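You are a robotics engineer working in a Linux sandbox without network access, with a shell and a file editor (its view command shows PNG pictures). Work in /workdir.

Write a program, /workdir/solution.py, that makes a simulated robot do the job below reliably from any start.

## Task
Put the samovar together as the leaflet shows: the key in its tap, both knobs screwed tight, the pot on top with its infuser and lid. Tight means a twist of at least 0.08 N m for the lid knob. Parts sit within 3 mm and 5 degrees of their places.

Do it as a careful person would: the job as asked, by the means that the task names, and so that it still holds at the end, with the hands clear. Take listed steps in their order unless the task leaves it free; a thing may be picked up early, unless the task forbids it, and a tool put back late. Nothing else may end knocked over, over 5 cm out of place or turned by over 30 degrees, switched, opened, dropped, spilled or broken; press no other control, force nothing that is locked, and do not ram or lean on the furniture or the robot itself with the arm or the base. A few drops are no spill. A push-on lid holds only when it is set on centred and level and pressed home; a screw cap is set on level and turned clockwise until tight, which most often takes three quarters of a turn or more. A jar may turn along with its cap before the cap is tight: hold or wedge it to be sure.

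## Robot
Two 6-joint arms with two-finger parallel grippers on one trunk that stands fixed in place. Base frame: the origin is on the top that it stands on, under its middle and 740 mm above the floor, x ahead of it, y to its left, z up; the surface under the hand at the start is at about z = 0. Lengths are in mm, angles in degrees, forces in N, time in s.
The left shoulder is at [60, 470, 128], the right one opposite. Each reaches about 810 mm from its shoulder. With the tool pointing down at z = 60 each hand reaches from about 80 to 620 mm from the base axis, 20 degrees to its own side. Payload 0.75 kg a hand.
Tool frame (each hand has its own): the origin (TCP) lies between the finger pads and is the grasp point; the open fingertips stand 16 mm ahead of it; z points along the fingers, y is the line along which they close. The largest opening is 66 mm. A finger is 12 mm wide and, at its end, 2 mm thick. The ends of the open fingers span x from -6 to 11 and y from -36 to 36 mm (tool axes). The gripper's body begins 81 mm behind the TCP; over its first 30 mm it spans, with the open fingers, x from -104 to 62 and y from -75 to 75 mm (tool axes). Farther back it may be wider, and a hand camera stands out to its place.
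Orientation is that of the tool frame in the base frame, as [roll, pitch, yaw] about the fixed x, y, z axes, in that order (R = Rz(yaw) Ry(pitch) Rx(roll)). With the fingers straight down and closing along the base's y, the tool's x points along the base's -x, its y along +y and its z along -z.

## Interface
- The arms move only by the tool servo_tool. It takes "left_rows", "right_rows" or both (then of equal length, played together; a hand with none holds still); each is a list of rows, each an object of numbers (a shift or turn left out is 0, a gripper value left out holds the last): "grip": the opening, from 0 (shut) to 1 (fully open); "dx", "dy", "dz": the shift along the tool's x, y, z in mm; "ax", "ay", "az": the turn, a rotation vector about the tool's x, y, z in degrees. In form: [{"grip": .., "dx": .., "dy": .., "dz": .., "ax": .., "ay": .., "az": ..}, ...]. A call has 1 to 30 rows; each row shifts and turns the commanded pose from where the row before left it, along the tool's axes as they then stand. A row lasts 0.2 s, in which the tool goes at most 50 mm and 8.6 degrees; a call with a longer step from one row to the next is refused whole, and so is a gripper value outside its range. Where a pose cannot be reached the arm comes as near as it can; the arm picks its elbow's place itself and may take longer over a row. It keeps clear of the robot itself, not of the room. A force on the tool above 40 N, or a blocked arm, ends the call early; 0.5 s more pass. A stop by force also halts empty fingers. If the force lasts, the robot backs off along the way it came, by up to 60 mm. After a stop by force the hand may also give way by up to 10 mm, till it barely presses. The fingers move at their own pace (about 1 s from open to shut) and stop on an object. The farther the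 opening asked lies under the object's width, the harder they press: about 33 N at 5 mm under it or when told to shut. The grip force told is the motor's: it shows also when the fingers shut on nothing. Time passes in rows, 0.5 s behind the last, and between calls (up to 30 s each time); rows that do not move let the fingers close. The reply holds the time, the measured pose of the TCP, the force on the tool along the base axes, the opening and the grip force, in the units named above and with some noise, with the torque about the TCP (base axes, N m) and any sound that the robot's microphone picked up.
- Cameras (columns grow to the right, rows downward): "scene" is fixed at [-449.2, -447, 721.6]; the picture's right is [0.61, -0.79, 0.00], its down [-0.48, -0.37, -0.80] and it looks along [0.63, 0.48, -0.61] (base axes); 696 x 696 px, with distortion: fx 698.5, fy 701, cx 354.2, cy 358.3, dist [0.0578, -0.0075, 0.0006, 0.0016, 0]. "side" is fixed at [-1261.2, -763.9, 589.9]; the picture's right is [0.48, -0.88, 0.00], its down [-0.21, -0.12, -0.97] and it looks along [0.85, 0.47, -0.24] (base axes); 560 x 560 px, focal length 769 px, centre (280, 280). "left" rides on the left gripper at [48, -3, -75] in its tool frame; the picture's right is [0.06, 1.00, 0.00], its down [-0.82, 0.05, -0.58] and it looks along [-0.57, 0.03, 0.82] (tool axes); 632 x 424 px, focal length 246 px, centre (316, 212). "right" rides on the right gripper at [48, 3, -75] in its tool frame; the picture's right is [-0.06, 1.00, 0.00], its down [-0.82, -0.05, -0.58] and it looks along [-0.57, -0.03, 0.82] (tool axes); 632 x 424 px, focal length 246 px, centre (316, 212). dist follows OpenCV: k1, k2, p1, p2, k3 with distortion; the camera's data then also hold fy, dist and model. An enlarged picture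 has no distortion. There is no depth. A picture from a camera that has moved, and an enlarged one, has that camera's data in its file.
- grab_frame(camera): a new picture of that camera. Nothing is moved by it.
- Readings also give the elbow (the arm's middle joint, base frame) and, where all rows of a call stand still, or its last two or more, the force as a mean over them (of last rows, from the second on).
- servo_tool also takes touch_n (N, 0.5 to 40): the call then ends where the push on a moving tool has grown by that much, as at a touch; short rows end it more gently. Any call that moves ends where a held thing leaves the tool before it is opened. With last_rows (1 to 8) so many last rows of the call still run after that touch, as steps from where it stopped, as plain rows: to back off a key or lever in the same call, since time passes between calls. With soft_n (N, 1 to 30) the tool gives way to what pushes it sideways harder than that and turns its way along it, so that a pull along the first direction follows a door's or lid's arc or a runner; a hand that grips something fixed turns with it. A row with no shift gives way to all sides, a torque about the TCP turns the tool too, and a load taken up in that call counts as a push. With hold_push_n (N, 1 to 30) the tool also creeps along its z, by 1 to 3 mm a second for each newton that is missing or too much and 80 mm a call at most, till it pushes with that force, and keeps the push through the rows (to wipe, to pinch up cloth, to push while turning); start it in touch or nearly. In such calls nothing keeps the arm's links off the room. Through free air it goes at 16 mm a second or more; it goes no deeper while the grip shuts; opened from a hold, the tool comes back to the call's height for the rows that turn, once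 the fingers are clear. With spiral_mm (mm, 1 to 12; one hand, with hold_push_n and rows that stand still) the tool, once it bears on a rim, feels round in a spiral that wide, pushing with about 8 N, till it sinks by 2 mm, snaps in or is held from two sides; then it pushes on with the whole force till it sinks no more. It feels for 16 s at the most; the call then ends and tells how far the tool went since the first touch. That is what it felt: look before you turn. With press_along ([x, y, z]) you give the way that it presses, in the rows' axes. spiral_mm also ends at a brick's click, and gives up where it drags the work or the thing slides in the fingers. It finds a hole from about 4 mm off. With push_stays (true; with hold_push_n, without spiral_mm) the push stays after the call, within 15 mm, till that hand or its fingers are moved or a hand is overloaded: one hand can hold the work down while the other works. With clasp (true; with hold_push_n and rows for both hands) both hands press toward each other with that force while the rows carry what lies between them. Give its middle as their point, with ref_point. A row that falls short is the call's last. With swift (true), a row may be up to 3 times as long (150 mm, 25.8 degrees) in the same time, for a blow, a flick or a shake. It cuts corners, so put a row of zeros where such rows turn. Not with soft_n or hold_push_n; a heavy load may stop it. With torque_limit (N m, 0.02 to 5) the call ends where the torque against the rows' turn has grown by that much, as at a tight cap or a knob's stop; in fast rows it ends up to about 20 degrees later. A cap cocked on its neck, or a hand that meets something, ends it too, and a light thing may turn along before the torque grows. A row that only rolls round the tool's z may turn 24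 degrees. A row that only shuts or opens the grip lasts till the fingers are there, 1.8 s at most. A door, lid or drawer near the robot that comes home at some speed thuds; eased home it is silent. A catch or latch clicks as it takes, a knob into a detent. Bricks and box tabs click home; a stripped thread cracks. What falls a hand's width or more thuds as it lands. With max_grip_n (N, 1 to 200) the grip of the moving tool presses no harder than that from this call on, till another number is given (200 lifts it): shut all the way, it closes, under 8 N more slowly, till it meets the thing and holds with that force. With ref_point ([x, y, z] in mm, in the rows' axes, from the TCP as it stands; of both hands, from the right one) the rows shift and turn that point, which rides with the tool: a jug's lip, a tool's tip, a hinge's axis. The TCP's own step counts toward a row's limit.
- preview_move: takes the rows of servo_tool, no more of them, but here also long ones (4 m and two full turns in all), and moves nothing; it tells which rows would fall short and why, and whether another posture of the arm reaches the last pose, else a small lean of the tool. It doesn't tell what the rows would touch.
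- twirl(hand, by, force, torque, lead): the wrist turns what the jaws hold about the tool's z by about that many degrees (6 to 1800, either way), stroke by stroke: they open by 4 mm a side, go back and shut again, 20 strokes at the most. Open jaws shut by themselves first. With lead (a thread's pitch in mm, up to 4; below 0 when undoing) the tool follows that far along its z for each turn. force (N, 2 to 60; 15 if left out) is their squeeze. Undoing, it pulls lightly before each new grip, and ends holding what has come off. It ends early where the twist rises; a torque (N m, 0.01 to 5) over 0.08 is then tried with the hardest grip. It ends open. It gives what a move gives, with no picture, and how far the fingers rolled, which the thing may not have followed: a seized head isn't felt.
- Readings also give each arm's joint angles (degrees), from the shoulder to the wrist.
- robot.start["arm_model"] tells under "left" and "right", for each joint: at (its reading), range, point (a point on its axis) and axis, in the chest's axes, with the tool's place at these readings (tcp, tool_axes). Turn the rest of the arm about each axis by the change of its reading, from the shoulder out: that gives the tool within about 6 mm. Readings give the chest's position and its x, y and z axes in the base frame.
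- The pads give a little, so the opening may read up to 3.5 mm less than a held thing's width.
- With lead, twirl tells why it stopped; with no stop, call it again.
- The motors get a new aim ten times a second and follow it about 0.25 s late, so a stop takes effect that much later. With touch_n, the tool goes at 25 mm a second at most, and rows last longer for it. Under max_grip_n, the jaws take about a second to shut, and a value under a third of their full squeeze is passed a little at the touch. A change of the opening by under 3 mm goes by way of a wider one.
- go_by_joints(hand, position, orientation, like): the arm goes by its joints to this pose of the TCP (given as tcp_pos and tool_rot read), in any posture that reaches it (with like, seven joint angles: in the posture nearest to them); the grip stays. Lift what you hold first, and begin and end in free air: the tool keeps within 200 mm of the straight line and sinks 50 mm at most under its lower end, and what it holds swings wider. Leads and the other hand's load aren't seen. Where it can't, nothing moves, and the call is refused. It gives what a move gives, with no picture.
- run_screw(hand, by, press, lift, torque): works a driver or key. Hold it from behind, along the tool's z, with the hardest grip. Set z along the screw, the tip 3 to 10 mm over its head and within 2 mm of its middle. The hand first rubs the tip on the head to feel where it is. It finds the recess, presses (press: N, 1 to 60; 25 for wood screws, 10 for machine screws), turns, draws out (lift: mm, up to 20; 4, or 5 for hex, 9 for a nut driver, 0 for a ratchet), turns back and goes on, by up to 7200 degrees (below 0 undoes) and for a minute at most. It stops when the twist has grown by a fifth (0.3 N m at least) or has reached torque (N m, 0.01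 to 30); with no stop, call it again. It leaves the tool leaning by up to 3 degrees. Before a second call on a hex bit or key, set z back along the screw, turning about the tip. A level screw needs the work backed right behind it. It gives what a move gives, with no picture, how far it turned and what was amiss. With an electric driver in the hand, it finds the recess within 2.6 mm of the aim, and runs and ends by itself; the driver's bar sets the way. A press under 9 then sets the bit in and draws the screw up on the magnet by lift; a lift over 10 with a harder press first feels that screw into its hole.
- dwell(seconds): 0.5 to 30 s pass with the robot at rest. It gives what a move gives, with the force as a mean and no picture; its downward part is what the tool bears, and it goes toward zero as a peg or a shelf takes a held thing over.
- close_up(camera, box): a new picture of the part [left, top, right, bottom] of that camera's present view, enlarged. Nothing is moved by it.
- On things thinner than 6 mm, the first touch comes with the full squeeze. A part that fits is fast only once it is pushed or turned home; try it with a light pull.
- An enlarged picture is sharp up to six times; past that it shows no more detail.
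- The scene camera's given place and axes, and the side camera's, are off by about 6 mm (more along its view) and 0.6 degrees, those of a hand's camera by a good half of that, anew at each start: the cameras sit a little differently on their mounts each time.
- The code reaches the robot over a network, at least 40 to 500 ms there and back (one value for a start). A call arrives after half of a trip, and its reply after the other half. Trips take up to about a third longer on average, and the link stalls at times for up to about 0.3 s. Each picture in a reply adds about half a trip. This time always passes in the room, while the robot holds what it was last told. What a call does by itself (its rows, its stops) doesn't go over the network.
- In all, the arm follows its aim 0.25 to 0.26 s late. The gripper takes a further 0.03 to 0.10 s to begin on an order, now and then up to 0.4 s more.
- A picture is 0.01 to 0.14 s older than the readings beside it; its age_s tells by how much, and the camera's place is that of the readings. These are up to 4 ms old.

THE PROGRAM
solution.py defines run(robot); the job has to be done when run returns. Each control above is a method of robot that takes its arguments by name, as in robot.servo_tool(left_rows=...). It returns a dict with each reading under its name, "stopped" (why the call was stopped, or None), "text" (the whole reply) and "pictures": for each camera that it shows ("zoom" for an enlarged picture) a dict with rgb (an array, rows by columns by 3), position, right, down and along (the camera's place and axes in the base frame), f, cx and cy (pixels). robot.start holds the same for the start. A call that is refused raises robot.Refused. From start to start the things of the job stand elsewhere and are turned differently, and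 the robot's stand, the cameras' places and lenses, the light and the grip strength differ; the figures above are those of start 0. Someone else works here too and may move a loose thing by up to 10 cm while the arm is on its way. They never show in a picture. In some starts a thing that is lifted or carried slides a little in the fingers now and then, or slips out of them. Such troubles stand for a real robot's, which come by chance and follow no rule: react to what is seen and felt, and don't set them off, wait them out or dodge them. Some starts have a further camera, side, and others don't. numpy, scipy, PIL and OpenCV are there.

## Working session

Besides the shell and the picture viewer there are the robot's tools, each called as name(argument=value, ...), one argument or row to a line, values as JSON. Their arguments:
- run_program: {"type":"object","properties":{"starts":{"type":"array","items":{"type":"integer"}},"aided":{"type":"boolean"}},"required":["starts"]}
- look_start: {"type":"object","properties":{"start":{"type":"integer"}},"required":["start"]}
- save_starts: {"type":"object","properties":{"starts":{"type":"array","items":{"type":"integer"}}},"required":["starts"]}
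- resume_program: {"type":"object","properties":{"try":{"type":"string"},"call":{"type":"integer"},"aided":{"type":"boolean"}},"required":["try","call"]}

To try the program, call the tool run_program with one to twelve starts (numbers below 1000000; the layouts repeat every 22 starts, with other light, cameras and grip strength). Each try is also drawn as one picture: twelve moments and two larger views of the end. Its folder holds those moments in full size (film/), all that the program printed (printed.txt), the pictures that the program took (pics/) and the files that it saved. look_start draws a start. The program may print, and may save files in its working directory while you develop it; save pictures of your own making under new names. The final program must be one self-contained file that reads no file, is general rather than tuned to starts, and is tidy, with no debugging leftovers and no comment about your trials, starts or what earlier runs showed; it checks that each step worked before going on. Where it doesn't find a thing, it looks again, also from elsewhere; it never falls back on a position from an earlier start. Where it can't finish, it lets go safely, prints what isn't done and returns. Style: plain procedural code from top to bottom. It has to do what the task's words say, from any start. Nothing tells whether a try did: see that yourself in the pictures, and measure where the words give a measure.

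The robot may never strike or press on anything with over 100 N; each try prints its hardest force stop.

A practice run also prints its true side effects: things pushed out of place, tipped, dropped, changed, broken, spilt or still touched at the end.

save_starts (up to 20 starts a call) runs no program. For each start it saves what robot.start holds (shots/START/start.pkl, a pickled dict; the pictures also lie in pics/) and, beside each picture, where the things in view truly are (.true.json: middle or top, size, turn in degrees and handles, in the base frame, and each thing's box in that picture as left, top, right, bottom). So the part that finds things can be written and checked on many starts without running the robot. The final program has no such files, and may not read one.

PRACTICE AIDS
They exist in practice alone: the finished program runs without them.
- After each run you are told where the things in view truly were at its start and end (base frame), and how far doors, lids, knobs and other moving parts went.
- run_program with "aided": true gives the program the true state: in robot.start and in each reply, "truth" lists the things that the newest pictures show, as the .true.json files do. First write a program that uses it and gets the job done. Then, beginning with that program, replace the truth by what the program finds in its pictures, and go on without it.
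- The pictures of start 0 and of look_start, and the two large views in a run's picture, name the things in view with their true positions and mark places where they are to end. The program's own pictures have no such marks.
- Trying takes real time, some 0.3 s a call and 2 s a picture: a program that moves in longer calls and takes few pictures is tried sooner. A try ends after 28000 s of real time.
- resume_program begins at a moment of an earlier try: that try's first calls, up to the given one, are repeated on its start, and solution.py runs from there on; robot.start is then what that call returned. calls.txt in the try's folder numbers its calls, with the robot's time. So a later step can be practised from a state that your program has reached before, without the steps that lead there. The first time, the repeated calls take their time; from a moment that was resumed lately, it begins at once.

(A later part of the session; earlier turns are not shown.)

```bash
cd /workdir; cat p/2_parts.py; cat p/6_moving.py | sed -n 1,110p
```

```text
# ---------------------------------------------------------------- shapes of the parts

def lathe(profile, at=(0, 0, 0), turn=(0, 0, 0), weight=1.0):
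    """Solid of revolution from (radius, height) corners; a third number weights a visible crease."""
    rows = np.array([(*corner, 0)[:3] for corner in profile], float)
    return dict(profile=rows[:, :2], crease=rows[:, 2], frame=pose(at, turn), weight=weight)


def block(corners, weight=1.0):
    """Convex solid; with weight 0 it only hides what lies behind it."""
    hull = ConvexHull(corners)
    ridges = [(face[k - 1], face[k - 2], f, g) for f, face in enumerate(hull.simplices)
              for k, g in enumerate(hull.neighbors[f]) if g > f]
    return dict(corners=hull.points, planes=hull.equations, ridges=ridges, frame=pose(), weight=weight)


def tube(path):
    """Bent tube through (x, z, radius) points."""
    return [lathe([(r0, 0), (r1, np.hypot(x1 - x0, z1 - z0))], (x0, 0, z0),
                  (0, np.degrees(np.arctan2(x1 - x0, z1 - z0)), 0))
            for (x0, z0, r0), (x1, z1, r1) in zip(path, path[1:])]


def finger_edges(gap):
    """The sharp edges by which a hand camera sees its own fingers."""
    lines = np.array([[(-1.4, -0.1, 16.0), (8.2, -0.1, 16.1)], [(-1.4, -0.1, 16.0), (-19.9, 5.0, -35)],
                      [(8.2, 2.4, 16.1), (15.55, 17.75, -20)]]) + (0, gap / 2, 0)
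    return [dict(lines=np.r_[lines, lines * (1, -1, 1)], frame=pose(), weight=1.0)]


def hand_solids(gap):
    tip = [(x, y, 17) for x in (-2, 9) for y in (-0.6, 3)] + [(x, y, -75) for x in (-34, 27) for y in (8, 42)]
    heel = [(x, y, z) for x, z in ((15, -40), (27, -50), (33, -75), (0, -75)) for y in (6, 45)]
    body = [(x, y, z) for x in (-104, 35) for y in (-75, 75) for z in (-81, -200)]
    return [block(body, 0)] + [block((np.array(corners) + (0, gap / 2, 0)) * (1, side, 1), 0)
                               for corners in (tip, heel) for side in (1, -1)]


HANDLE = [(0, -21.7), (5.5, -21.7), (7.7, -19.3), (7.7, 19.3), (5.5, 21.7), (0, 21.7)]
STUD = [(0, 10), (2.2, 10), (2.2, 18.7), (1.4, 19.5, .5), (0, 19.5)]
BLADE, NECK = [(7.8, 34), (15.8, 38.9), (15.8, 51), (1.5, 58.3)], [(4.4, 26), (8, 34.6)]
HOLDER = lathe([(0, -4), (11.9, -4), (11.9, 20.8, .5), (10.9, 21.8, .5), (0, 21.8)])
KNOB = dict(
    shape=[lathe([(0, 0), (7.8, 0), (7.8, 10.7, .3), (11, 14.9, .3), (11, 24.7, .5), (8, 27.8, .5), (0, 27.8)])],
    bulk=[(0, 0, 11, 0, 28)], paint=[('dark', 6, 21)], size=11, symmetry=0,
    grip=(0, 0, 21), pad=(2, 0, 11), tilts=range(-45, 31, 5), support='lid', entry=9.3, play=0.2,
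    lies=(84, 141, 180), rights=10, pinches=[((0, 0, 21), 22, range(35, 146, 5))])

# shape: solids for the cameras. bulk: upright cylinders (x, y, radius, foot, top) to keep clear of.
# paint: rings (colour, radius, height) inside the outline. size: radius of the main outline.
# symmetry: turn after which it looks the same, 0 if round. grip: the point held, pad: the same point
# in the tool's frame. seat: its place on the support. entry: height over the seat where they first meet.
# play: how far it can shift on its seat. within: how near the samovar's axis it is to end.
# lies: tilts about its x at which it rests after a fall, rolls: its turns about its own axis then.
# rights: tilt from which it drops back upright. propped: (tilt, roll) in which it may lean on another thing.
# pinches: (point, width, tilts) of grips when fallen or hemmed in.
PARTS = {
    'body': dict(
        shape=[lathe([(0, 56.3), (38, 56.3), (64, 70.7), (73.9, 87.7), (78.3, 110.3), (79.3, 149.1), (79.7, 152.9),
                      (79.7, 163.7), (73, 175.1), (73, 177.4), (73.8, 183.2, .3), (69.2, 183.3, .5), (67.7, 181.2),
                      (67.7, 172.5, .5), (74.8, 161.3), (74.8, 111.4), (58, 71.3), (0, 71.3)]),
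               lathe(HANDLE, (103.3, 0, 155.4), (90, 0, 0)), lathe(HANDLE, (-103.3, 0, 155.4), (90, 0, 0)),
               lathe([(0, 0), (10.9, 0), (10.9, 27), (0, 27)], (0, -115.5, 75.3), weight=2),
               lathe([(0, 74), (5.7, 74), (5.7, 100), (0, 100)], (0, 0, 90.3), (90, 0, 0), weight=2)],
        bulk=[(0, 0, 80, 0, 166), (0, 0, 75, 0, 183), (0, -95, 8, 81, 97), (0, -115.5, 11, 70, 102),
              (0, -140, 12, 55, 93)] + [(x, y, 14, 146, 164) for x in (-98, 98) for y in (-18, 0, 18)],
        paint=[('brass', 55, 150)], size=75, symmetry=360),
    'holder': dict(shape=[HOLDER], bulk=[(0, 0, 12, -4, 22)], size=14, symmetry=0),
    'tap': dict(
        shape=[lathe([(0, -30), (8, -30), (10.9, -27), (10.9, -1.2, .5), (10, 0, .5), (8, 0, .5), (6.5, -1.6, .5),
                      (5.8, -22), (0, -22)]),
               lathe([(0, -41), (5.7, -41), (5.7, -15), (0, -15)], (0, 0, -12), (90, 0, 0))],
        bulk=[], size=11, symmetry=360, support='body', seat=(0, -115.5, 102.3)),
    'key': dict(
        shape=[lathe([(0, 0), (4.6, 0), (5.9, 1.3), (5.9, 22), (9.9, 22, .5), (9.9, 25.4, .5), (8.3, 26.9, .5),
                      (0, 26.9)])]
        + [block([(side * x, y, z) for x, z in edge for side in (1, -1) for y in (-4, 4)]) for edge in (BLADE, NECK)],
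        bulk=[(0, 0, 6, 0, 22), (0, 0, 16, 22, 59)], paint=[('dark', 2, 46), ('dark', 2, 52)], size=12, symmetry=180,
        grip=(0, 0, 46), pad=(3, 0, 9), tilts=range(-20, 31, 5),
        support='tap', seat=(0, 0, -22), entry=22,
        lies=(99,), propped=[(60, 0), (80, 0), (118, 0), (75, 90), (108, 90)], rights=-1,
        pinches=[((0, 0, 46), 31.6, range(50, 111, 5)), ((0, 0, 23.5), 19.8, range(80, 121, 10)),
                 ((0, 0, 9), 11.8, range(80, 131, 10))]),
    'lid': dict(
        shape=[lathe([(22.1, 0), (65.5, 0), (67.5, 2.4), (67.5, 7.5), (73.5, 7.5, .3), (73.5, 9, .5),
                      (72.4, 10.2, .5), (38, 10.2, .5), (29, 22.2, .5), (25, 22.2, .5), (25, 42.2, .5),
                      (24, 43.2, .5), (22, 43.2, .5), (22, 10, .3), (22.1, 0)]),
               lathe(STUD, (55.7, 0, 0), weight=2), lathe(STUD, (-55.7, 0, 0), weight=2),
               lathe([(0, 10), (6.9, 10, .5), (6.9, 16.3, .5), (3.8, 19.7, .5), (0, 19.7)], (0, -55.7, 0), weight=2)],
        bulk=[(0, 0, 73.5, 0, 10), (0, 0, 33, 10, 20), (0, 0, 25, 20, 43), (0, -55.7, 7, 10, 20)],
        paint=[('brass', 48, 10), ('brass', 66, 10)], size=73, symmetry=360,
        grip=(0, 0, 35), pad=(3, 0, 8), tilts=range(0, 36, 5),
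        support='body', seat=(0, 0, 176.3), entry=7.5, play=2, within=1.2,
        lies=(9,), rights=20, pinches=[((0, 0, 35), 50, range(0, 41, 5))]),
    'left knob': dict(KNOB, seat=(-55.7, 0, 10.2)),
    'right knob': dict(KNOB, seat=(55.7, 0, 10.2)),
    'crown': dict(
        shape=[lathe([(25.7, 0), (28.5, 0, .5), (28.5, 18.8), (39.1, 18.8), (40.9, 22.1, .5), (40.9, 38.7, .5),
                      (39.8, 39.7, .5), (38.8, 39.7, .5), (37.8, 38.7, .5), (37.8, 22.6), (25.7, 22.6, .5),
                      (25.7, 0, .5)])],
        bulk=[(0, 0, 28.5, 0, 19), (0, 0, 41, 19, 40)], paint=[('brass', 33, 27)], size=41, symmetry=0,
        grip=(0, 39.3, 33), pad=(3, 0, 9), tilts=range(0, 41, 5),
        support='lid', seat=(0, 0, 21.4), entry=22, play=0.7, within=1.6,
        lies=(18, 61, 90, 180), rights=88,
        pinches=[((0, 39.3, 33), 3.1, range(15, 51, 5)), ((0, 0, 9), 57, range(100, 146, 5))]),
    'pot': dict(
        shape=[lathe([(0, 0), (28.5, 0), (29.7, 2.7), (44, 34.7), (44.9, 47.3), (42.2, 58.1), (27.3, 71, .5),
                      (27.3, 79.9, .3), (24.1, 79.9, .5), (24.1, 67.5), (40, 50), (25, 4), (0, 4)])]
        + tube([(40.6, 30.1, 9.5), (60.1, 41.75, 6.5), (63.25, 59.5, 5.5), (70.6, 70.75, 4.5)])
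        + tube([(-40.6, 58, 4.3), (-60.75, 62, 4.3), (-68.75, 56, 4.3), (-68.9, 40, 4.3), (-59.5, 35.25, 4.5),
                (-42.5, 30.6, 4.4)]),
        bulk=[(0, 0, 30, 0, 15), (0, 0, 45, 15, 62), (0, 0, 27.3, 62, 80), (55, 0, 10, 25, 62), (68, 0, 8, 45, 76),
              (-52, 0, 8, 28, 66), (-66, 0, 8, 32, 66)],
        paint=[('white', 35, 64)], size=45, symmetry=360,
        grip=(0, 0, 77), pad=(3, 0, 12), tilts=range(10, 51, 5),
        support='crown', seat=(0, 0, 22.6), entry=17, play=2, within=1.5,
        lies=(66, 95), rolls=(-41, -139), rights=15, pinches=[((0, 0, 77), 54.6, range(20, 71, 5))]),
    'infuser': dict(
        shape=[lathe([(0, 0), (21, 0), (23, 2.5), (23, 43.3), (27.2, 43.3), (27.2, 44.5, .5), (21.9, 44.5, .5),
                      (20.7, 43.2, .5), (20.7, 3, .3), (0, 3)])],
        bulk=[(0, 0, 23, 0, 43), (0, 0, 27.2, 43, 44.5)], paint=[('grey', 24.5, 44.5)], size=27, symmetry=0,
        grip=(0, 0, 44), pad=(3, 0, 5), tilts=range(10, 51, 5),
        support='pot', seat=(0, 0, 37.6), entry=43.3, play=1.1,
        lies=(15, 83, 180), rights=20,
        pinches=[((0, 0, 44), 54.4, range(35, 91, 5)), ((0, 0, 8), 46, range(125, 146, 5))]),
    'pot lid': dict(
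        shape=[lathe([(0, 0), (19, 0), (19, 6.5), (27.5, 6.5, .5), (27.5, 8.7, .5), (18, 12), (4.2, 15.5, .3),
                      (4.2, 18.5), (5, 18.5), (7.3, 21.5), (7.3, 30, .5), (4.6, 32.4, .5), (0, 32.4)])],
        bulk=[(0, 0, 19, 0, 6), (0, 0, 27.5, 6, 12), (0, 0, 7.3, 12, 33)],
        paint=[('white', 20, 11), ('blue', 3, 27)], size=27, symmetry=0,
        grip=(0, 0, 26), pad=(3, 0, 9), tilts=range(10, 51, 5),
        support='infuser', seat=(0, 0, 37.8), entry=6.5, play=1.7, within=2,
        lies=(20, 134), rights=65,
        pinches=[((0, 0, 26), 14.6, range(0, 51, 5)), ((0, 0, 7.6), 55, range(80, 136, 5))]),
}
TRAY_FLOOR, HOLDER_FLOOR = 4.2, 8.2
FALLEN = 25  # a part that leans more than this has to be stood up
THREAD = 3.0  # a knob stands this much over its seat before it is screwed down
HANDS = ('left', 'right')
SIDE = dict(left=1, right=-1)
OTHER = dict(left='right', right='left')


# ---------------------------------------------------------------- keeping clear

FULL_GAP = 66.3
# Upright cylinders round the trunk, and the fence that keeps the hands off the standing leaflet.
TRUNK = [(0, 0, 55, 0, 60), (0, 0, 42, 60, 120), (-25, 0, 40, 120, 250), (-75, 0, 55, 250, 800)]
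FENCE_X, FENCE_SLOPE, FENCE_TOP = 365, 0.35, 280
UNSEEN = (250, 0, 150, 0, 190)  # the middle of the table is kept clear of till the samovar has been found


def finger_points(gap):
    sections = [(z, -1.4 - 0.36 * (16 - z), 8.2 + 0.2 * (16 - z), 0.1 * (16 - z), 2.4 + 0.43 * (16 - z))
                for z in (16, 8, 0, -10, -22, -35, -50, -65)]
    return np.array([(x, side * (gap / 2 + y), z) for z, x0, x1, y0, y1 in sections
                     for x in (x0, (x0 + x1) / 2, x1) for y in (y0, y1) for side in (1, -1)])


HAND_POINTS = np.array([(x, y, z) for x in (-45, -10, 30, 62) for y in (-75, -38, 0, 38, 75) for z in (-81, -125)]
                       + [(x, y, z) for x in (-104, -75) for y in (-35, 0, 35) for z in (-81, -125)]
                       + [(x, y, -66) for x in (40, 60) for y in (-12, 12)], float)


def link_points(frames):
    """Middles of balls, 40 mm in radius, that cover the upper arm, the forearm and the wrist."""
    shoulder, elbow, wrist, tool = [frames[i][:3, 3] for i in (1, 2, 4, 5)]
    return np.r_[np.linspace(shoulder, elbow, 7), np.linspace(elbow, wrist, 7)[1:], [0.7 * wrist + 0.3 * tool]]


def bulk_at(name, T):
    if lean(T) > FALLEN:
        corners, middle = moved(T, corners_of(name)), moved(T, middle_of(name)[0])[:2]
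        return [(*middle, np.linalg.norm(corners[:, :2] - middle, axis=1).max(), *np.sort(corners[:, 2])[[0, -1]])]
    return [(*moved(T, (x, y, foot))[:2], r, T[2, 3] + foot, T[2, 3] + top)
            for x, y, r, foot, top in PARTS[name]['bulk']]


def obstacles(cell, hand, but=()):
    """Upright cylinders round all that a hand has to avoid."""
    found = TRUNK + [(*cell[h]['shoulder'][:2], 90, 0, 130) for h in HANDS]
    for name in parts_known(cell):
        if name not in but and not rides_on(cell, name, hand):
            found += bulk_at(name, where(cell, name))
    if 'body' not in cell['pose']:
        found.append(UNSEEN)
    other = cell[OTHER[hand]]
    frames = arm_frames(other, other['joints'])
    found += [(x, y, 50, z - 50, z + 50) for x, y, z in link_points(frames)[3:]]
    points = moved(frames[-1], np.r_[HAND_POINTS[::3], finger_points(other['gap'])[::12]])
    return np.array(found + [(x, y, 28, z - 28, z + 28) for x, y, z in points])


def room_round(points, cylinders):
    """Least distance from the points to the cylinders, the table and the fence."""
    x, y, z = points.T[:, :, None]
    aside = np.hypot(x - cylinders[:, 0], y - cylinders[:, 1]) - cylinders[:, 2]
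    above = np.maximum(cylinders[:, 3] - z, z - cylinders[:, 4])
    apart = np.hypot(np.maximum(aside, 0), np.maximum(above, 0)) + np.minimum(np.maximum(aside, above), 0)
    fence = np.max([FENCE_X + FENCE_SLOPE * z - x, z - FENCE_TOP, -y], 0)
    return min(apart.min(initial=1e3), z.min() - TRAY_FLOOR, fence.min())


def held_points(cell, hand):
    """Points round what the hand holds, in the tool's frame."""
    rings = [moved(cell['pose'][name], ring(r, z, 16) + (x, y, 0))
             for name in parts_known(cell) if cell['parent'][name] == hand
             for x, y, r, foot, top in PARTS[name]['bulk'] for z in (foot, top)]
    return np.vstack([np.zeros((0, 3)), *rings])


def joints_for(cell, hand, T):
    """The joint readings at which the tool truly is at T."""
    return arm_joints(cell[hand], inv(cell['pose'][hand + ' stand']) @ T) - cell[hand]['error']


def ease(joints):
    """How far, in degrees, a posture is from the joints' limits and from where the waist must swing."""
    reach = LINKS[1] * np.sin(np.radians(joints[1])) + LINKS[2] * np.sin(np.radians(joints[1] + joints[2]))
    return min((joints - LOWEST).min(), (HIGHEST - joints).min(), (reach - 65) / 3)


def room(cell, hand, joints, points, cylinders):
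    """Clearance of the arm, the hand and further points that ride with the tool."""
    frames = [cell['pose'][hand + ' stand'] @ frame for frame in arm_frames(cell[hand], joints + cell[hand]['error'])]
    links, body = link_points(frames), moved(frames[-1], np.r_[HAND_POINTS, points])
    own = (np.linalg.norm(body[:, None] - links[:5], axis=2) - (82, 70, 60, 55, 55)).min()
    foot = np.linalg.norm(arm_frames(cell[hand], joints)[-1][:2, 3] - cell[hand]['shoulder'][:2]) - 106
    return min(room_round(body, cylinders), room_round(links[5:], cylinders) - 40, own, foot)


# ---------------------------------------------------------------- moving

SLACK = np.array([0.15, 1.0, 0.4, 0.15, 0.2, 0.15])  # what a joint's command loses where it turns back


def note_reply(cell, reply):
    cell['reply'] = reply
    for hand in HANDS:
        note_joints(cell, hand, read_tool(reply, hand))
        cell[hand]['gap'] = reply[hand + '_finger_gap']


def drive(cell, hand, postures, **options):
    """Commands the arm through these joint readings, one a row; True if a torque limit ended it."""
    arm = cell[hand]
    for first in range(0, len(postures), 30):
        rows, command = [], arm['command']
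        for joints in postures[first:first + 30]:
            T = arm_frames(arm, joints)[-1]
            rows.append(dict(zip(('dx', 'dy', 'dz', 'ax', 'ay', 'az'), between(command, T).tolist())))
            arm['way'] = np.clip(arm['way'] + 2 * (joints - arm_joints(arm, command)) / SLACK, -1, 1)
            command = T
```

```bash
cd /workdir; cat mock.py; echo -----; cat replay.py; echo ----; cat trace.py; echo; ls runs/039_start242/pics | tail -30; tail -60 runs/039_start242/calls.txt | cut -c1-160
```

```text
"""logic-only mock: perfect arm, fits from ground truth. usage: mock.py start [event:call_or_name ...]"""
import os,sys,pickle,glob,json,time
os.environ['OPENBLAS_NUM_THREADS']='1'
D=os.environ.get('MD','/tmp/mock'); os.makedirs(D,exist_ok=True); os.chdir(D)
exec(compile(open('/workdir/solution.py').read(),'solution.py','exec'))
TN={'pot':'flowered samovar pot','pot lid':'china pot lid','crown':'samovar crown','infuser':'tea infuser','left knob':'lid knob','right knob':'lid knob','lid':'samovar lid','key':'tap key','body':'brass samovar'}
S=int(sys.argv[1]); EV=[a.split(':') for a in sys.argv[2:]]
st=pickle.load(open(f'/workdir/shots/{S}/start.pkl','rb')); tr={}
for f in glob.glob(f'/workdir/shots/{S}/pics/*.true.json'):
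    for t in json.load(open(f))['things']: tr[(t['name'],tuple(t['centre']))]=t
W={n:sorted([pose(t['centre'][:2]+[t['foot_top_z'][0]+.2*(n!='body')],(0,0,t['yaw']))@pose((0,35 if n=='body' else 0,0)) for t in tr.values() if t['name']==TN[n]],key=lambda T:T[1,3])[-1 if n=='left knob' else 0] for n in TN}
def tw(n): return W['body']@pose(PARTS['tap']['seat']) if n=='tap' else W[n]
def seats(n):
    return [pose(moved(tw(PARTS[n]['support']),PARTS[m]['seat'])) for m in (['left knob','right knob'] if 'knob' in n else [n])]
class Mock:
    class Refused(Exception): pass
    def __init__(s):
        s.start=st; s.cmd={h:read_tool(st,h) for h in HANDS}; s.T=dict(s.cmd); s.gap=dict(left=66.2,right=66.2); s.held={}; s.t=0; s.turn={}; s.q={}; s.n=0; s.pics=0
        s.mount={h:inv(s.T[h])@read_camera(st['pictures'][h]) for h in HANDS}
    def reply(s,stopped=None,f=0,tq=0.04,still=True):
        r=dict(stopped=stopped,text='',pictures={})
        for h in HANDS:
            r[h+'_tcp_pos']=s.T[h][:3,3].tolist(); r[h+'_tool_rot']=Rotation.from_matrix(s.T[h][:3,:3]).as_euler('xyz',degrees=True).tolist()
            r[h+'_finger_gap']=s.gap[h]; r[h+'_gripper_force']=0; r[h+'_ft_force']=[0,0,f]; r[h+'_wrist_torque']=[0,0,tq]
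            if still and not stopped: r[h+'_mean force']=[0,0,f]
        return r
    def pic(s,h):
        C=s.T[h]@s.mount[h]; s.pics+=1; s.cam=C
        return dict(st['pictures'][h],position=C[:3,3],right=C[:3,0],down=C[:3,1],along=C[:3,2],C=C)
    def grab_frame(s,camera): return dict(s.reply(),pictures={camera:s.pic(camera)})
    def close_up(s,camera,box):
        assert 0<=box[0]<box[2]<=632 and 0<=box[1]<box[3]<=424,box
        return dict(stopped=None,text='',pictures={'zoom':s.pic(camera)})
    def dwell(s,seconds): return s.reply()
    def servo_tool(s,**a):
        h='left' if 'left_rows' in a else 'right'; rows=a[h+'_rows']; assert 1<=len(rows)<=30; f=0; tq=.04; s.t+=.6; s.n+=1
        for k,row in enumerate(rows):
            d=np.array([row.get(c,0) for c in ('dx','dy','dz','ax','ay','az')]); s.t+=.2
            if np.linalg.norm(d[:3])>50 or np.linalg.norm(d[3:])>(24 if abs(d[:5]).max()<1e-9 else 8.6): raise s.Refused(f'step {d}')
            s.cmd[h]=twisted(s.cmd[h],d); A=_C['cell'][h]; qc=arm_joints(A,s.cmd[h]); s.q[h]=np.clip(s.q.get(h,qc),qc-SLACK/2,qc+SLACK/2); s.T[h]=arm_frames(A,s.q[h])[-1]
            if 'grip' in row:
                g=row['grip']*66.3; s.t+=.6
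                if h in s.held and g>s.gap[h]:
                    n=s.held.pop(h)[0]
                    if moved(W[n],corners_of(n))[:,2].min()<20:
                        l=lean(W[n]); m=moved(W[n],middle_of(n)[0]); az=np.degrees(np.arctan2(W[n][1,2],W[n][0,2]))+90
                        if l<max(PARTS[n]['rights'],5)+2: W[n]=pose((*W[n][:2,3],8.2 if n=='key' else 4.2),(0,0,heading(W[n])))
                        else: W[n]=resting(n,pose(turn=(0,0,az))@pose(turn=(min(np.abs(PARTS[n]['lies']),key=lambda x:abs(x-l)),0,0)),(*m[:2],4.2),corners_of(n))
                    if n=='infuser' and W[n][2,3]>200: W[n][2,3]=seats(n)[0][2,3]
                if g<5 and h not in s.held:
                    for n in TN:
                        if n!='body':
                            p=moved(inv(W[n]),moved(s.T[h],PARTS[n]['pad'])); gp=PARTS[n]['grip']
                            if np.hypot(np.hypot(*p[:2])-abs(gp[1]),p[2]-gp[2])<(5 if lean(W[n])<20 else 50): s.held[h]=(n,inv(s.T[h])@W[n],W[n].copy())
                s.gap[h]=width_at(s.held[h][0],inv(s.held[h][1]))-1 if h in s.held else g
            if h in s.held:
                n,G,W0=s.held[h]; P=s.T[h]@G
                on=[Q for Q in seats(n) if np.linalg.norm(P[:2,3]-Q[:2,3])<3]
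                if 'knob' in n and on and P[2,3]<on[0][2,3]+5 and abs(d[5])>.5:
                    s.turn[n]=s.turn.get(n,0)+d[5]; tq=.04+max(0,s.turn[n]-1440)*.02
                    if 'torque_limit' in a and tq>.11: s.turn[n]-=4; W['lid']=W['lid']@pose(turn=(0,0,-1)); return s.reply('the torque grew by the amount asked')
                if on:
                    low=on[0][2,3]+(3*('knob' in n)+11*(n=='infuser'))*max(0,1-s.turn.get(n,0)/1440)
                    if P[2,3]<low or s.turn.get(n): f=(low-P[2,3])*2; up=pose((0,0,low-P[2,3])); P=up@P; s.T[h]=up@s.T[h]
                low=moved(P,corners_of(n))[:,2].min()
                if low<4.2: up=pose((0,0,4.2-low)); P=up@P; s.T[h]=up@s.T[h]; f=(4.2-low)*2
                W[n]=P
                for e in EV:
                    if (e[1]==n or e[1]=='knob' and 'knob' in n) and P[2,3]>W0[2,3]+70 and e[0] in('drop','side','flip','lose','slide'):
                        EV.remove(e)
                        if e[0]=='slide': s.held[h]=(n,pose((1,0,2),(0,5,0))@G,W0); break
                        del s.held[h]; s.gap[h]=0; r=PARTS[n]['size']
                        W[n]={'drop':pose((W0[0,3]+20,W0[1,3]-10*SIDE[h],4.2),(0,0,heading(W0)+30)),'lose':pose((0,0,-700)),
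                              'side':resting(n,pose(turn=(0,0,float(e[3])))@pose(turn=(float(e[2]),0,0)),(*([float(x) for x in e[4:6]] or (W0[0,3]+30*(n=='key'),W0[1,3]-40*(n=='key'))),4.2),corners_of(n)) if e[0]=='side' else 0}[e[0]]
                        return s.reply('the held thing left the tool')
            for e in EV:
                if e[0]=='move' and np.linalg.norm(s.T[h][:3,3]-W[e[1]][:3,3])<(260 if e[1]=='body' else 130) and (e[1]!='body' or h in s.held):
                    EV.remove(e); M=pose((float(e[2]),float(e[3]),0))
                    for n in TN:
                        if n==e[1] or (e[1]=='body' and W[n][2,3]>60 and n not in [x[0] for x in s.held.values()]): W[n]=M@W[n]
        return s.reply(None,f,tq,abs(d).max()<1e-6)
R=Mock()
def cands(shape): return [n for n in list(TN)+['tap'] if PARTS[n]['shape'][0] is shape[0]]
def fit(picture,shape,T,doubt,screens,search=None):
    if 'lines' in shape[0]: return np.zeros(6),doubt*.1,.9
    if shape[0] is HOLDER: return np.zeros(6),doubt,.7
    best=None
    for n in cands(shape):
        X=inv(picture['C'])@tw(n); sym=PARTS[n]['symmetry']
        k=np.arange(0,360,sym or 2); t=min((between(T,X@pose(turn=(0,0,a))) for a in k),key=lambda t:np.linalg.norm(t[3:]))
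        if not sym: t[5]=0
        if best is None or np.linalg.norm(t[:3])<np.linalg.norm(best[:3]): best=t
    if np.linalg.norm(best[:3])>12 or np.linalg.norm(best[3:])>15: return np.zeros(6),doubt,.1
    Rm=np.linalg.inv(spread(.1,.1,.1,.1,.1,.1 if sym else 1e3)); left=np.linalg.inv(np.linalg.inv(doubt)+Rm)
    return left@Rm@best,left,.7
def likely_poses(cell,hand,picture,name,squares):
    out=[]
    for n in cands(PARTS[name]['shape']):
        p=moved(inv(picture['C']),W[n][:3,3]) if 'C' in picture else None
        if p is None: return []
        if (lean(W[n])<10 or name in cell['lost']) and -5<W[n][2,3]<70 and in_view(picture,p[None],())[0] and np.linalg.norm(p)<250+3*PARTS[name]['size'] and all(np.linalg.norm(where(cell,o)[:3,3]-W[n][:3,3])>15 for o in parts_known(cell) if o!='holder'): out.append(W[n].copy() if lean(W[n])>10 else pose(W[n][:3,3]))
    return out
def likely_headings(cell,hand,picture,name,search): return [heading(W[name])]
def rest_on_floor(*a): pass
if os.path.exists('/workdir/mock_extra.py'): exec(open('/workdir/mock_extra.py').read())
if os.environ.get('ONLY'):
    n=EV[0][1].replace('knob','left knob'); order=[m for st_,m in STEPS if st_ is fit_part]; _pp=prepare
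    STEPS[:]=[(fit_part,n)]
    def prepare(c):
        new='body' not in c['pose']; _pp(c)
        for m in order[:order.index(n)]*new:
            if 'knob' in m and 'knob' in n: continue
            k=min((k for k in TN if TN[k]==TN[m]),key=lambda k:np.linalg.norm(W[k][:3,3]-where(c,m)[:3,3]))
            c['emptied'].append((PARTS[m]['size'],(*W[k][:2,3],4.2)))
            if m=='key': set_thing(c,'holder',None,where(c,m),np.eye(6))
            set_thing(c,m,PARTS[m]['support'],pose(PARTS[m]['seat']),np.eye(6)*.1); W[k]=tw(PARTS[m]['support'])@pose(PARTS[m]['seat'])
t=time.time(); run(R)
print('calls',R.n,'pics',R.pics,'sim',round(R.t),'cpu',round(time.time()-t),[n for n in W if n!='body' and min(np.linalg.norm(W[n][:3,3]-Q[:3,3]) for Q in seats(n))>3.5],EV)
-----
"""Runs confirm again on the logged close-ups in which a fallen or lost part was searched for."""
import os,sys,pickle,re,time,glob
os.environ['OPENBLAS_NUM_THREADS']='1'
exec(compile(open(os.environ.get('SRC','/workdir/solution.py')).read(),'solution.py','exec'))
np.set_printoptions(precision=1,suppress=True,linewidth=200)
TN={'pot':'flowered samovar pot','lid':'samovar lid','body':'brass samovar','crown':'samovar crown','infuser':'tea infuser'}
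class R: start=pickle.load(open('/workdir/shots/0/start.pkl','rb'))
def cell_of(e,start=0):
    R.start=pickle.load(open(f'/workdir/shots/{start%22}/start.pkl','rb'))
    c=new_cell(R); c['doubt']*=0.02; V=inv(e['view'])
    for h in HANDS:
        T=V@e['poses'][h]; c[h]['joints']=arm_joints(c[h],T); c[h]['gap']=e['gaps'][h]
    c['pose'][e['hand']+' camera']=inv(where(c,e['hand']))@V
    for n in PARTS:
        if n in e['poses'] and n!=e['name']:
            p=e['parent'][n]; P=V@e['poses'][p] if p else pose()
            set_thing(c,n,p,inv(P)@V@e['poses'][n],spread(*[.3]*6))
    return c
def load(run):
    L=pickle.load(open(f'/workdir/runs/{run}/log.pkl','rb'))
    return L
if __name__=='__main__':
  for run in sys.argv[2:]:
    L=load(run); lines=open(f'/workdir/runs/{run}/trace.txt').read().split('\n'); last=None
    for l in lines:
        m=re.search(r'see (left|right) (.*) #(\d+) ',l)
        if m: last=int(m[3])
        m=re.search(r'confirm (left|right) (pot|lid) (True|False) \[(.*?)\] (\d+)',l)
        if not m or m[2] not in sys.argv[1].split(','): continue
        e=L[last]; t=e['truth'].get(TN[m[2]])
        if t is None or t['tilt']<4: continue
        same=[x for x in L if x['pid']==e['pid']]; guess=inv(e['view'])@same[-1]['T']
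        near=np.linalg.norm(moved(guess,middle_of(m[2])[0])[:2]-t['centre'][:2])
        if m[3]=='False' and near>60: continue
        c=cell_of(e,int(run.split('start')[1])); c['lost'][m[2]]=guess[:2,3]; pic=dict(e['pic'],rgb=cv2.imdecode(e['pic']['rgb'],1))
        photo=lambda *a,**k: pic; shares=[]; _m=match_part
        def match_part(*a,**k):
            r=_m(*a,**k); shares.append(round(r[0],2)); return r
        t0=time.time(); ok=confirm(c,m[1],m[2],guess); match_part=_m
        out=''
        if ok:
            T=where(c,m[2]); out=f"lean {lean(T):.0f} yaw {np.degrees(np.arctan2(T[1,0],T[0,0])):.0f} xz {T[2,0]:.2f} mid {moved(T,middle_of(m[2])[0])}"
        print(run,e['call'],m[2],'was',m[3],round(max(x['share'] for x in same),2),'now',ok,max(shares),out,'| truth',t['centre'],t['tilt'],t['yaw'],f'{time.time()-t0:.0f}s',flush=True)
----


# ---- development tracing
import pickle as _pk, traceback as _tb
np.set_printoptions(precision=1,suppress=True,linewidth=200)
_LOG=[]; _C={}; _OUT=open('trace.txt','w')
_print=print
def say(*a): _print(f"[{_C.get('n',0)}]",*a,file=_OUT,flush=True)
def _wrap(name,after=None,before=None):
    f=globals()[name]
    def g(*a,**k):
        if before: before(*a,**k)
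        r=f(*a,**k)
        if after: after(r,*a,**k)
        return r
    globals()[name]=g
def _photo(r,cell,hand,*a): _C['pic']=_C.get('pic',-1)+1; r['id']=_C['pic']
def _match(r,cell,hand,picture,name,search=None):
    sh,(sl,ex,tw,left)=r; T=relative(cell,hand+' camera',name)[0]
    sig=float(np.sqrt(tw@np.linalg.inv(ex)@tw)); W=where(cell,name)[:3,:3]
    say(f"  see {hand} {name} #{len(_LOG)} share {sh:.2f} sig {sig:.1f} d",W@tw[:3],W@tw[3:],'search' if search is not None else '')
    view=inv(where(cell,hand+' camera'))
    _LOG.append(dict(hand=hand,name=name,pid=picture['id'],pic=dict(picture,rgb=cv2.imencode('.jpg',picture['rgb'],[1,97,cv2.IMWRITE_JPEG_SAMPLING_FACTOR,cv2.IMWRITE_JPEG_SAMPLING_FACTOR_444])[1]),T=T,fit=twisted(T,tw),expected=ex,share=sh,search=search,parent=dict(cell['parent']),truth=dict(_C.get('truth',{})),call=_C.get('n',0),
        poses={n:view@where(cell,n) for n in parts_known(cell)+list(HANDS)},view=view,gaps={h:cell[h]['gap'] for h in HANDS},joints=cell[hand]['joints'].copy(),way=cell[hand]['way'].copy()))
_wrap('photo',_photo); _wrap('match_part',_match)
_wrap('look',lambda r,c,h,n,*a: r is None and say('  unseen',h,n))
_wrap('look_at_fingers',lambda r,c,h: say('fingers',h,r,between(c[h]['mount'],c['pose'][h+' camera'])))
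_wrap('confirm',lambda r,c,h,n,p: say('confirm',h,n,r,p[:3,3],round(lean(p)),(where(c,n)[:3,3],round(heading(where(c,n)),1),'lean',round(lean(where(c,n)),1),_tr(n)) if r else ''))
def _tr(n): return [(t['centre'],t['tilt']) for k,t in _C.get('truth',{}).items() if n.split()[-1] in k and (n!='lid' or k=='samovar lid')]
def _plan(r,c,h,n): say('plan',h,n,None) if r is None else say('plan',h,n,'tilt',round(np.degrees(np.arctan2(-r[2,0],-r[2,2]))),'tool',round(180-lean(where(c,n)@r)),'joints',joints_for(c,h,where(c,n)@r))
_wrap('plan_grip',_plan); _wrap('plan_pinch',_plan)
_wrap('plan_rest',lambda r,c,h,n,g,t: len(t)>1 and r is not None and say('REST',h,n,r[:3,3],'lean',round(lean(r)),'joints',joints_for(c,h,r@g)))
_wrap('plan_turn',lambda r,c,h,n,g: r is not None and say('turn',h,n,round(heading(r)),'joints',joints_for(c,h,seat_of(c,n)@r@g)))
_wrap('travel',lambda r,c,h,g: say('travel',h,g[:3,3],'miss',between(where(c,h),g)))
_wrap('settle',lambda r,c,h,g,p,*a: say('settle',_C['n']-_C['n0'],'miss',between(where(c,h)@p,g)),lambda *a:_C.update(n0=_C['n']))
_wrap('set_gap',lambda r,c,h,g: say('gap',h,round(g,1),c[h]['gap'],c['reply'][h+'_gripper_force']))
def _steer(r,c,h,m,p):
    if _C.get('seat') is not None: say('   low',between(_C['seat'],where(c,h)@p),c['reply'][h+'_mean force'])
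_wrap('steer',_steer)
_wrap('lower',lambda r,*a:(_C.update(seat=None),say('lowered',round(r,1))),lambda c,h,n,s,*a,**k:_C.update(seat=s))
_cs=is_seated
def is_seated(c,h,n,rise):
    try: return _cs(c,h,n,rise)
    finally:
        if n in c['pose']: say('SEAT',n,between(seat_of(c,n),where(c,n))[[0,1,2,5]],'lean',round(lean(where(c,n)),1),'lidyaw',round(heading(c['pose']['lid']),1),'TRUTH',' '.join(f"{k.split()[-1][:5]}:{t['centre'][0]:.0f},{t['centre'][1]:.0f},{t['foot_top_z'][0]:.0f}/{t['yaw']:.0f}/{t['tilt']}" for k,t in _C.get('truth',{}).items() if t['centre'][2]>90 and 'leaflet' not in k))
_wrap('new_cell',lambda r,rb:_C.update(cell=r))
_DR=[]
def _tk(c):
    T=_C.get('truth',{}); k=[t for n,t in T.items() if 'knob' in n and t['centre'][2]>150]; h=where(c,c['task'][0])[:3,3]
    k=min(k,key=lambda t:np.linalg.norm(t['centre']-h)) if k else dict(yaw=0)
    return f"lid {T['samovar lid']['yaw']-T['brass samovar']['yaw']:.0f} knob {(k['yaw']-T['samovar lid']['yaw'])%360:.0f}" if 'samovar lid' in T else ''
def _drive(r,c,h,ps,**k):
    a=c[h]; rp=c['reply']; _DR.append(dict(call=_C['n'],hand=h,n=len(ps),cmd=arm_joints(a,a['command']),q=a['joints'].copy(),way=a['way'].copy(),err=a['error'].copy(),f=rp.get(h+'_mean force',rp[h+'_ft_force']),tq=rp[h+'_wrist_torque'],t=rp.get('t')))
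    if _C.get('rolling'): say('ROLL' if k else 'roll','STOP' if r else '',round(a['joints'][5],1),round(twist_felt(c,h),3),'fz',round(_DR[-1]['f'][2]),_tk(c))
_wrap('drive',_drive)
_wrap('roll_on',lambda r,*a:_C.update(rolling=0),lambda *a:_C.update(rolling=1))
_wrap('let_go',lambda r,c,h,n:_C.update(rolling=0))
_wrap('is_on_stud',lambda r,c,h,n: say('STUD',r,between(seat_of(c,n),where(c,n))[:3],round(lean(where(c,n)),1)))
_wrap('measure_over_seat',lambda r,c,h,n: say('surprise',round(r,1)))
def _line(tag,c):
    B=inv(where(c,'body')); T=_C.get('truth',{}); b=T.get('brass samovar'); out=[]
    for n,k in (('lid','samovar lid'),('crown','samovar crown'),('pot','flowered samovar pot'),('infuser','tea infuser'),('pot lid','china pot lid')):
        if rides_on(c,n,'body'):
            X=B@where(c,n); s=f"{n} {X[0,3]:.1f},{X[1,3]:.1f}"+(f"/{heading(X):.1f}" if PARTS[n]['symmetry'] else '')
            if b and k in T:
                d=moved(inv(pose((*b['centre'][:2],0),(0,0,b['yaw']))@pose((0,36.3,0))),T[k]['centre'])-(n=='pot',0,0)
                s+=f" ({d[0]:.1f},{d[1]:.1f}"+(f"/{T[k]['yaw']-b['yaw']:.0f}" if PARTS[n]['symmetry'] else '')+')'
            out.append(s)
    say(tag,' | '.join(out))
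_wrap('look_over',lambda r,c,m,h: _line(f'LINE {m} {r}',c))
_wrap('out_of_line',lambda r,c,m: _C.get('nudging') and _line('  nudge',c))
_wrap('nudge',lambda r,*a:_C.update(nudging=0),lambda *a:_C.update(nudging=1))
def print(*a,**k):
    _print(*a,**k)
    import sys
    if sys.exc_info()[0] not in (None,RuntimeError): say('Error',_tb.format_exc())
    if not k and 'cell' in _C: say('TROUBLE',*a,[(n,t['centre'],t['tilt']) for n,t in _C.get('truth',{}).items() if a and (str(a[0]).split(':')[0].split() or ['?'])[-1] in n])
_run=run
class _Spy:
    def __init__(s,r): s.r=r; s.start=r.start; s.Refused=r.Refused
    def __getattr__(s,k):
        def f(**a):
            _C['n']=_C.get('n',0)+1; r=getattr(s.r,k)(**a)
            T=_C.setdefault('truth',{}); new=r.get('truth') or []
            if any(t['name']=='lid knob' for t in new): [T.pop(n) for n in list(T) if 'knob' in n]
            for i,t in enumerate(new): T[t['name']+(str(i) if t['name']=='lid knob' else '')]=t
            odd=[l for l in r['text'].split('\n') if not l.startswith(('t:','left_','right_','chest ','left joints allow','right joints allow')) and 'f, cx and cy' not in l and l.strip()]
            if (r['stopped'] or odd) and k!='grab_frame': say('!!',k,r['stopped'],odd)
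            if k=='twirl': say('twirl',a,r[a['hand']+'_tcp_pos'],r[a['hand']+'_tool_rot'],r[a['hand']+'_finger_gap'])
            return r
        return f
def run(robot):
    try: _run(_Spy(robot))
    except Exception: say(_tb.format_exc()); print(_tb.format_exc()[-300:])
    c=_C['cell']; say('END',{n:(where(c,n)[:3,3].round(1).tolist(),round(heading(where(c,n)),1)) for n in parts_known(c)},[c[h]['error'] for h in HANDS])
    _pk.dump(_LOG,open('log.pkl','wb')); _pk.dump(_DR,open('drive.pkl','wb'))

779_zoom.json
779_zoom.png
781_zoom.json
781_zoom.png
784_right.json
784_right.png
785_right.json
785_right.png
786_zoom.json
786_zoom.png
787_zoom.json
787_zoom.png
789_zoom.json
789_zoom.png
792_right.json
792_right.png
793_right.json
793_right.png
794_zoom.json
794_zoom.png
797_zoom.json
797_zoom.png
800_right.json
800_right.png
801_right.json
801_right.png
802_zoom.json
802_zoom.png
804_zoom.json
804_zoom.png
686 1063.1 s servo_tool
687 1066.2 s servo_tool
688 1070.1 s servo_tool
689 1074.6 s servo_tool
690 1074.8 s grab_frame
691 1090.6 s close_up
692 1091.5 s close_up
693 1092.8 s close_up
694 1097.4 s servo_tool
695 1097.6 s grab_frame
696 1097.9 s grab_frame
697 1109.9 s close_up
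698 1114.4 s servo_tool
699 1114.5 s close_up
700 1114.9 s close_up
701 1119.7 s servo_tool
702 1124.8 s servo_tool
703 1124.9 s grab_frame
704 1125.2 s grab_frame
705 1132.0 s close_up
706 1132.9 s close_up
707 1139.9 s servo_tool
708 1140.1 s close_up
709 1144.1 s servo_tool
710 1149.3 s servo_tool
711 1149.5 s grab_frame
712 1149.7 s grab_frame
713 1158.1 s close_up
714 1164.8 s servo_tool
715 1165.0 s close_up
716 1169.1 s servo_tool
717 1173.6 s servo_tool
718 1173.8 s grab_frame
719 1174.1 s grab_frame
720 1183.6 s close_up
721 1190.0 s servo_tool
722 1190.1 s close_up
723 1194.3 s servo_tool
724 1198.6 s servo_tool
725 1198.8 s grab_frame
726 1199.1 s grab_frame
727 1207.8 s close_up
728 1208.6 s close_up
729 1214.9 s servo_tool
730 1215.1 s close_up
731 1219.0 s servo_tool
732 1223.3 s servo_tool
733 1223.5 s grab_frame
734 1223.8 s grab_frame
735 1231.9 s close_up
736 1238.5 s servo_tool
737 1238.7 s close_up
738 1242.7 s servo_tool
739 1247.1 s servo_tool
740 1247.3 s grab_frame
741 1247.6 s grab_frame
742 1257.7 s close_up
743 1264.0 s servo_tool
744 1264.2 s close_up
745 1268.2 s servo_tool
```

```bash
cd /workdir; cat mont.py | head -30; ls runs/039_start242/pics/*.png | tail -42 | xargs -n1 basename | tr '\n' ' '; cat drop_test.py; cat p/6_moving.py | sed -n 110,260p
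```

```text
import sys,glob,cv2,numpy as np
ims=[]
for a in sys.argv[1:]:
    r,s,i=a.split(':'); f=glob.glob(f'runs/{r}_start{s}/pics/{int(i):03d}_*.png')[0]
    im=cv2.resize(cv2.imread(f),(395,265)); cv2.putText(im,f'{s}:{f.split("/")[-1][:-4]}',(4,16),0,.5,(0,255,255),1); ims.append(im)
while len(ims)%4: ims.append(ims[0]*0)
cv2.imwrite('v/a.png',np.vstack([np.hstack(ims[k:k+4]) for k in range(0,len(ims),4)]))
701_zoom.png 718_zoom.png 719_zoom.png 720_zoom.png 724_zoom.png 727_zoom.png 739_zoom.png 747_right.png 748_zoom.png 749_zoom.png 750_zoom.png 752_right.png 753_right.png 754_zoom.png 757_zoom.png 758_zoom.png 761_right.png 762_right.png 763_zoom.png 764_zoom.png 766_zoom.png 769_right.png 770_right.png 771_zoom.png 773_zoom.png 777_right.png 778_right.png 779_zoom.png 781_zoom.png 784_right.png 785_right.png 786_zoom.png 787_zoom.png 789_zoom.png 792_right.png 793_right.png 794_zoom.png 797_zoom.png 800_right.png 801_right.png 802_zoom.png 804_zoom.png 

# ---- development only: lets chosen parts fall during their carry
STEPS=[s for s in STEPS if s[0] is fit_part]
_DROP={}
_bh,_tv,_at=bring_home,travel,attempt
def bring_home(cell,hand,name,turn):
    if not _DROP:
        st=cell['robot'].start; rng=_DROP['rng']=np.random.default_rng(int(abs(st['left_tcp_pos'][0]*10+st['right_tcp_pos'][1]*1000))+_SEED)
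        for n,p in _ODDS.items(): _DROP[n]=rng.uniform()<p
    if _DROP.get(name):
        _DROP[name]=False; real=drive; got=[]
        globals()['drive']=lambda c,h,ps,**k: got.extend(ps)
        try: travel(cell,hand,pose((0,0,PARTS[name]['entry']+25))@seat_of(cell,name)@turn@inv(cell['pose'][name]))
        finally: globals()['drive']=real
        k=int(_DROP['rng'].uniform(0,_UPTO)*(len(got)-3))+1; drive(cell,hand,got[:k]+[got[k-1]])
        set_gap(cell,hand,open_gap(name,cell['width'])); say('DROP',name,k,len(got),where(cell,name)[:3,3])
        raise RuntimeError('DROPPED')
    _bh(cell,hand,name,turn)
def attempt(cell,step,name,tries):
    ok=_at(cell,step,name,min(tries,6)); say('STEP',name,ok)
    return ok or name in('key','left knob','right knob','pot lid')
_SEED,_UPTO=1,0.42
_ODDS={'key':1,'left knob':.6,'right knob':.6,'crown':.6,'pot':.7,'infuser':.8,'pot lid':1}
            command = T
        reply = cell['robot'].servo_tool(**{hand + '_rows': rows}, **options)
        note_reply(cell, reply)
        arm['command'] = command
        if reply['stopped'] or 'out of reach' in reply['text']:
            arm['command'] = read_tool(reply, hand)
            if 'torque_limit' in options and 'torque' in (reply['stopped'] or ''):
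                return True
            if reply['stopped'] or np.linalg.norm(between(arm['command'], arm_frames(arm, postures[-1])[-1])) > 15:
                raise RuntimeError(reply['stopped'] or 'a pose was out of reach')
            break
    return False


def set_gap(cell, hand, gap):
    rows = [dict(grip=float(np.clip(gap / FULL_GAP, 0, 1))), {}]
    note_reply(cell, cell['robot'].servo_tool(**{hand + '_rows': rows}))


def paced(arm, corners, speed):
    """Postures, one a row, along straight stretches in joint space, easing in and out."""
    fine = np.vstack([np.linspace(a, b, 30) for a, b in zip(corners, corners[1:])])
    tools = [arm_frames(arm, joints)[-1] for joints in fine]
    steps = np.array([between(A, B) for A, B in zip(tools, tools[1:])])
    cost = np.max([np.linalg.norm(steps[:, :3], axis=1) / speed, np.linalg.norm(steps[:, 3:], axis=1) / 7,
                   abs(np.diff(fine, axis=0)).max(1) / 9], 0)
    done = np.r_[0, np.cumsum(cost + 1e-9)]
    count = int(done[-1]) + 4
    pace = np.minimum(np.minimum(np.arange(count) + 1, count - np.arange(count)), 3)
    marks = np.cumsum(pace) / pace.sum() * done[-1]
    return list(np.array([np.interp(marks, done, column) for column in fine.T]).T)


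def find_route(cell, hand, goal, clearance):
    """The shortest chain of clear stretches in joint space to a tool pose, by way of raised and random postures."""
    arm, cylinders, rng = cell[hand], obstacles(cell, hand), np.random.default_rng(0)
    points = np.r_[finger_points(arm['gap']), held_points(cell, hand)]
    ends = arm['joints'], joints_for(cell, hand, goal)
    end_room = [room(cell, hand, joints, points, cylinders) for joints in ends]

    def is_free(joints):
        wanted = min([clearance] + [space - 2 + abs(joints - end).max() for space, end in zip(end_room, ends)])
        return room(cell, hand, joints, points, cylinders) >= wanted

    @cache
    def is_clear(a, b):
        return all(map(is_free, np.linspace(nodes[a], nodes[b], int(abs(nodes[b] - nodes[a]).max() / 2.5) + 2)[1:]))

    nodes = [joints_for(cell, hand, pose((0, 0, up)) @ T) for up in (20, 40, 80, 130, 200)
             for T in (where(cell, hand), goal)]
    nodes += list(np.linspace(*ends, 300) + rng.normal(0, 1, (300, 6)) * (20, 25, 25, 15, 25, 15))
    nodes = np.array([*ends, *(joints for joints in nodes if ease(joints) > -3 and is_free(joints))])
    lengths = np.linalg.norm((nodes[:, None] - nodes) * (2, 2, 2, 1, 1, 0.5), axis=2) + 15
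    for _ in range(1500):
        before, chain = dijkstra(lengths, indices=0, return_predecessors=True)[1], [1]
        while chain[0] > 0:
            chain.insert(0, before[chain[0]])
        if chain[0] < 0:
            break
        blocked = next((stretch for stretch in zip(chain, chain[1:]) if not is_clear(*stretch)), None)
        if blocked is None:
            return list(nodes[chain])
        lengths[blocked] = np.inf
    return []


def travel(cell, hand, goal):
    """Goes to a tool pose through free air, more slowly with a load."""
    arm, route = cell[hand], find_route(cell, hand, goal, 22) or find_route(cell, hand, goal, 12)
    if not route:
        raise RuntimeError('no clear way')
    route[0] = arm_joints(arm, arm['command'])
    drive(cell, hand, paced(arm, route, 25 if len(held_points(cell, hand)) else 40) + [route[-1]] * 3)


def slack_for(arm, step):
    """What must be added to a step of the joints' commands to overcome their friction."""
    return SLACK / 2 * (np.sign(step) - arm['way']) * np.minimum(abs(step) / 0.2, 1)


def glide(cell, hand, goal, speed=8):
    """Goes straight toward a tool pose as far as the arm reaches, keeping the command's lead over the joints."""
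    arm, T = cell[hand], where(cell, hand)
    twist = between(T, goal)
    count = int(max(np.linalg.norm(twist[:3]) / speed, np.linalg.norm(twist[3:]) / 3)) + 1
    path = [joints_for(cell, hand, twisted(T, twist * (k + 1) / count)) for k in range(count)]
    least = min(ease(arm['joints']) - 1, -3)
    path = list(takewhile(lambda joints: ease(joints) > least, path)) or [arm['joints']]
    lead = arm_joints(arm, arm['command']) - arm['joints'] + slack_for(arm, path[-1] - arm['joints'])
    drive(cell, hand, [joints + lead for joints in path + path[-1:] * 2])


def steer(cell, hand, miss, point):
    """One small step that moves a frame riding with the tool by a twist, sparing joints that would turn back."""
    arm = cell[hand]
    weight = np.array([1, 1, 1, 1.5, 1.5, 1.2])
    slopes = weight[:, None] * (adjoint(inv(point)) @ arm_slopes(arm_frames(arm, arm['joints'] + arm['error'])))
    damping = np.full(6, 0.3)
    for _ in range(2):
        step = np.linalg.solve(slopes.T @ slopes + np.diag(damping), slopes.T @ (weight * miss))
        damping = 0.3 + 3 * (SLACK * (np.sign(step) - arm['way'])) ** 2
    step, before = step * (abs(step) > 0.025), arm['joints']
    drive(cell, hand, [arm_joints(arm, arm['command']) + np.clip(step + slack_for(arm, step), -2.5, 2.5)] * 3)
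    arm['way'] = np.where((arm['joints'] - before) * np.sign(step) > 0.08, np.sign(step), arm['way'])


def push_felt(cell, hand):
    return cell['reply'].get(hand + '_mean force', cell['reply'][hand + '_ft_force'])[2]


def settle(cell, hand, goal, point, within=0.6, along=1.5):
    """Steers till a frame riding with the tool is at the goal, less exactly along its z, or bears on something."""
    for _ in range(10):
        miss = between(where(cell, hand) @ point, goal)
        there = np.hypot(*miss[:2]) < within and abs(miss[2]) < along and np.linalg.norm(miss[3:]) < 1.2
        if there or push_felt(cell, hand) > 15:
            return
        miss[2] -= np.clip(miss[2], -along / 2, along / 2)
        steer(cell, hand, 0.75 * miss, point)


def vantage(cell, hand, target, distance, sights, bearing=0, keep_off=()):
    """A free tool pose whose camera sees a point past the fingers, as near to the wishes as can be.

    sights are angles from straight down, the best first; bearing turns the view away from the arm's own line.
    """
    arm, cylinders = cell[hand], np.array([*obstacles(cell, hand), *keep_off])
    points = np.r_[finger_points(FULL_GAP), held_points(cell, hand)]
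    outward = np.degrees(np.arctan2(*(np.asarray(target) - arm['shoulder'])[1::-1]))
    best, best_merit = None, -np.inf
    for rank, sight in enumerate(sights):
        for aside in range(-90, 91, 15):
            for farther in (0, 30, 60):
                spot_in_tool = arm['mount'][:3, 3] + (distance + farther) * rot((0, -12, 0))[:, 2]
                T = pointing(target, outward + bearing + aside, sight - 12) @ pose(-spot_in_tool)
                joints = joints_for(cell, hand, T)
                margin = min(ease(joints) - 2, room(cell, hand, joints, points, cylinders) - 25)
                merit = min(margin, 10) - 4 * rank - abs(aside) / 6 - farther / 6
                if margin > 0 and merit > best_merit:
                    best, best_merit = T, merit
    return best


def park(cell, hand):
    goal = pointing((210, 300 * SIDE[hand], 260), -48 * SIDE[hand], 0)
    if abs(joints_for(cell, hand, goal) - cell[hand]['joints']).max() > 4:
        travel(cell, hand, goal)
```

```bash
cd /workdir; python mont.py 039:242:747 039:242:748 039:242:752 039:242:754 039:242:757 039:242:758 039:242:761 039:242:763 039:242:766 039:242:800 039:242:802 039:242:804
```

```text
(no output)
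```

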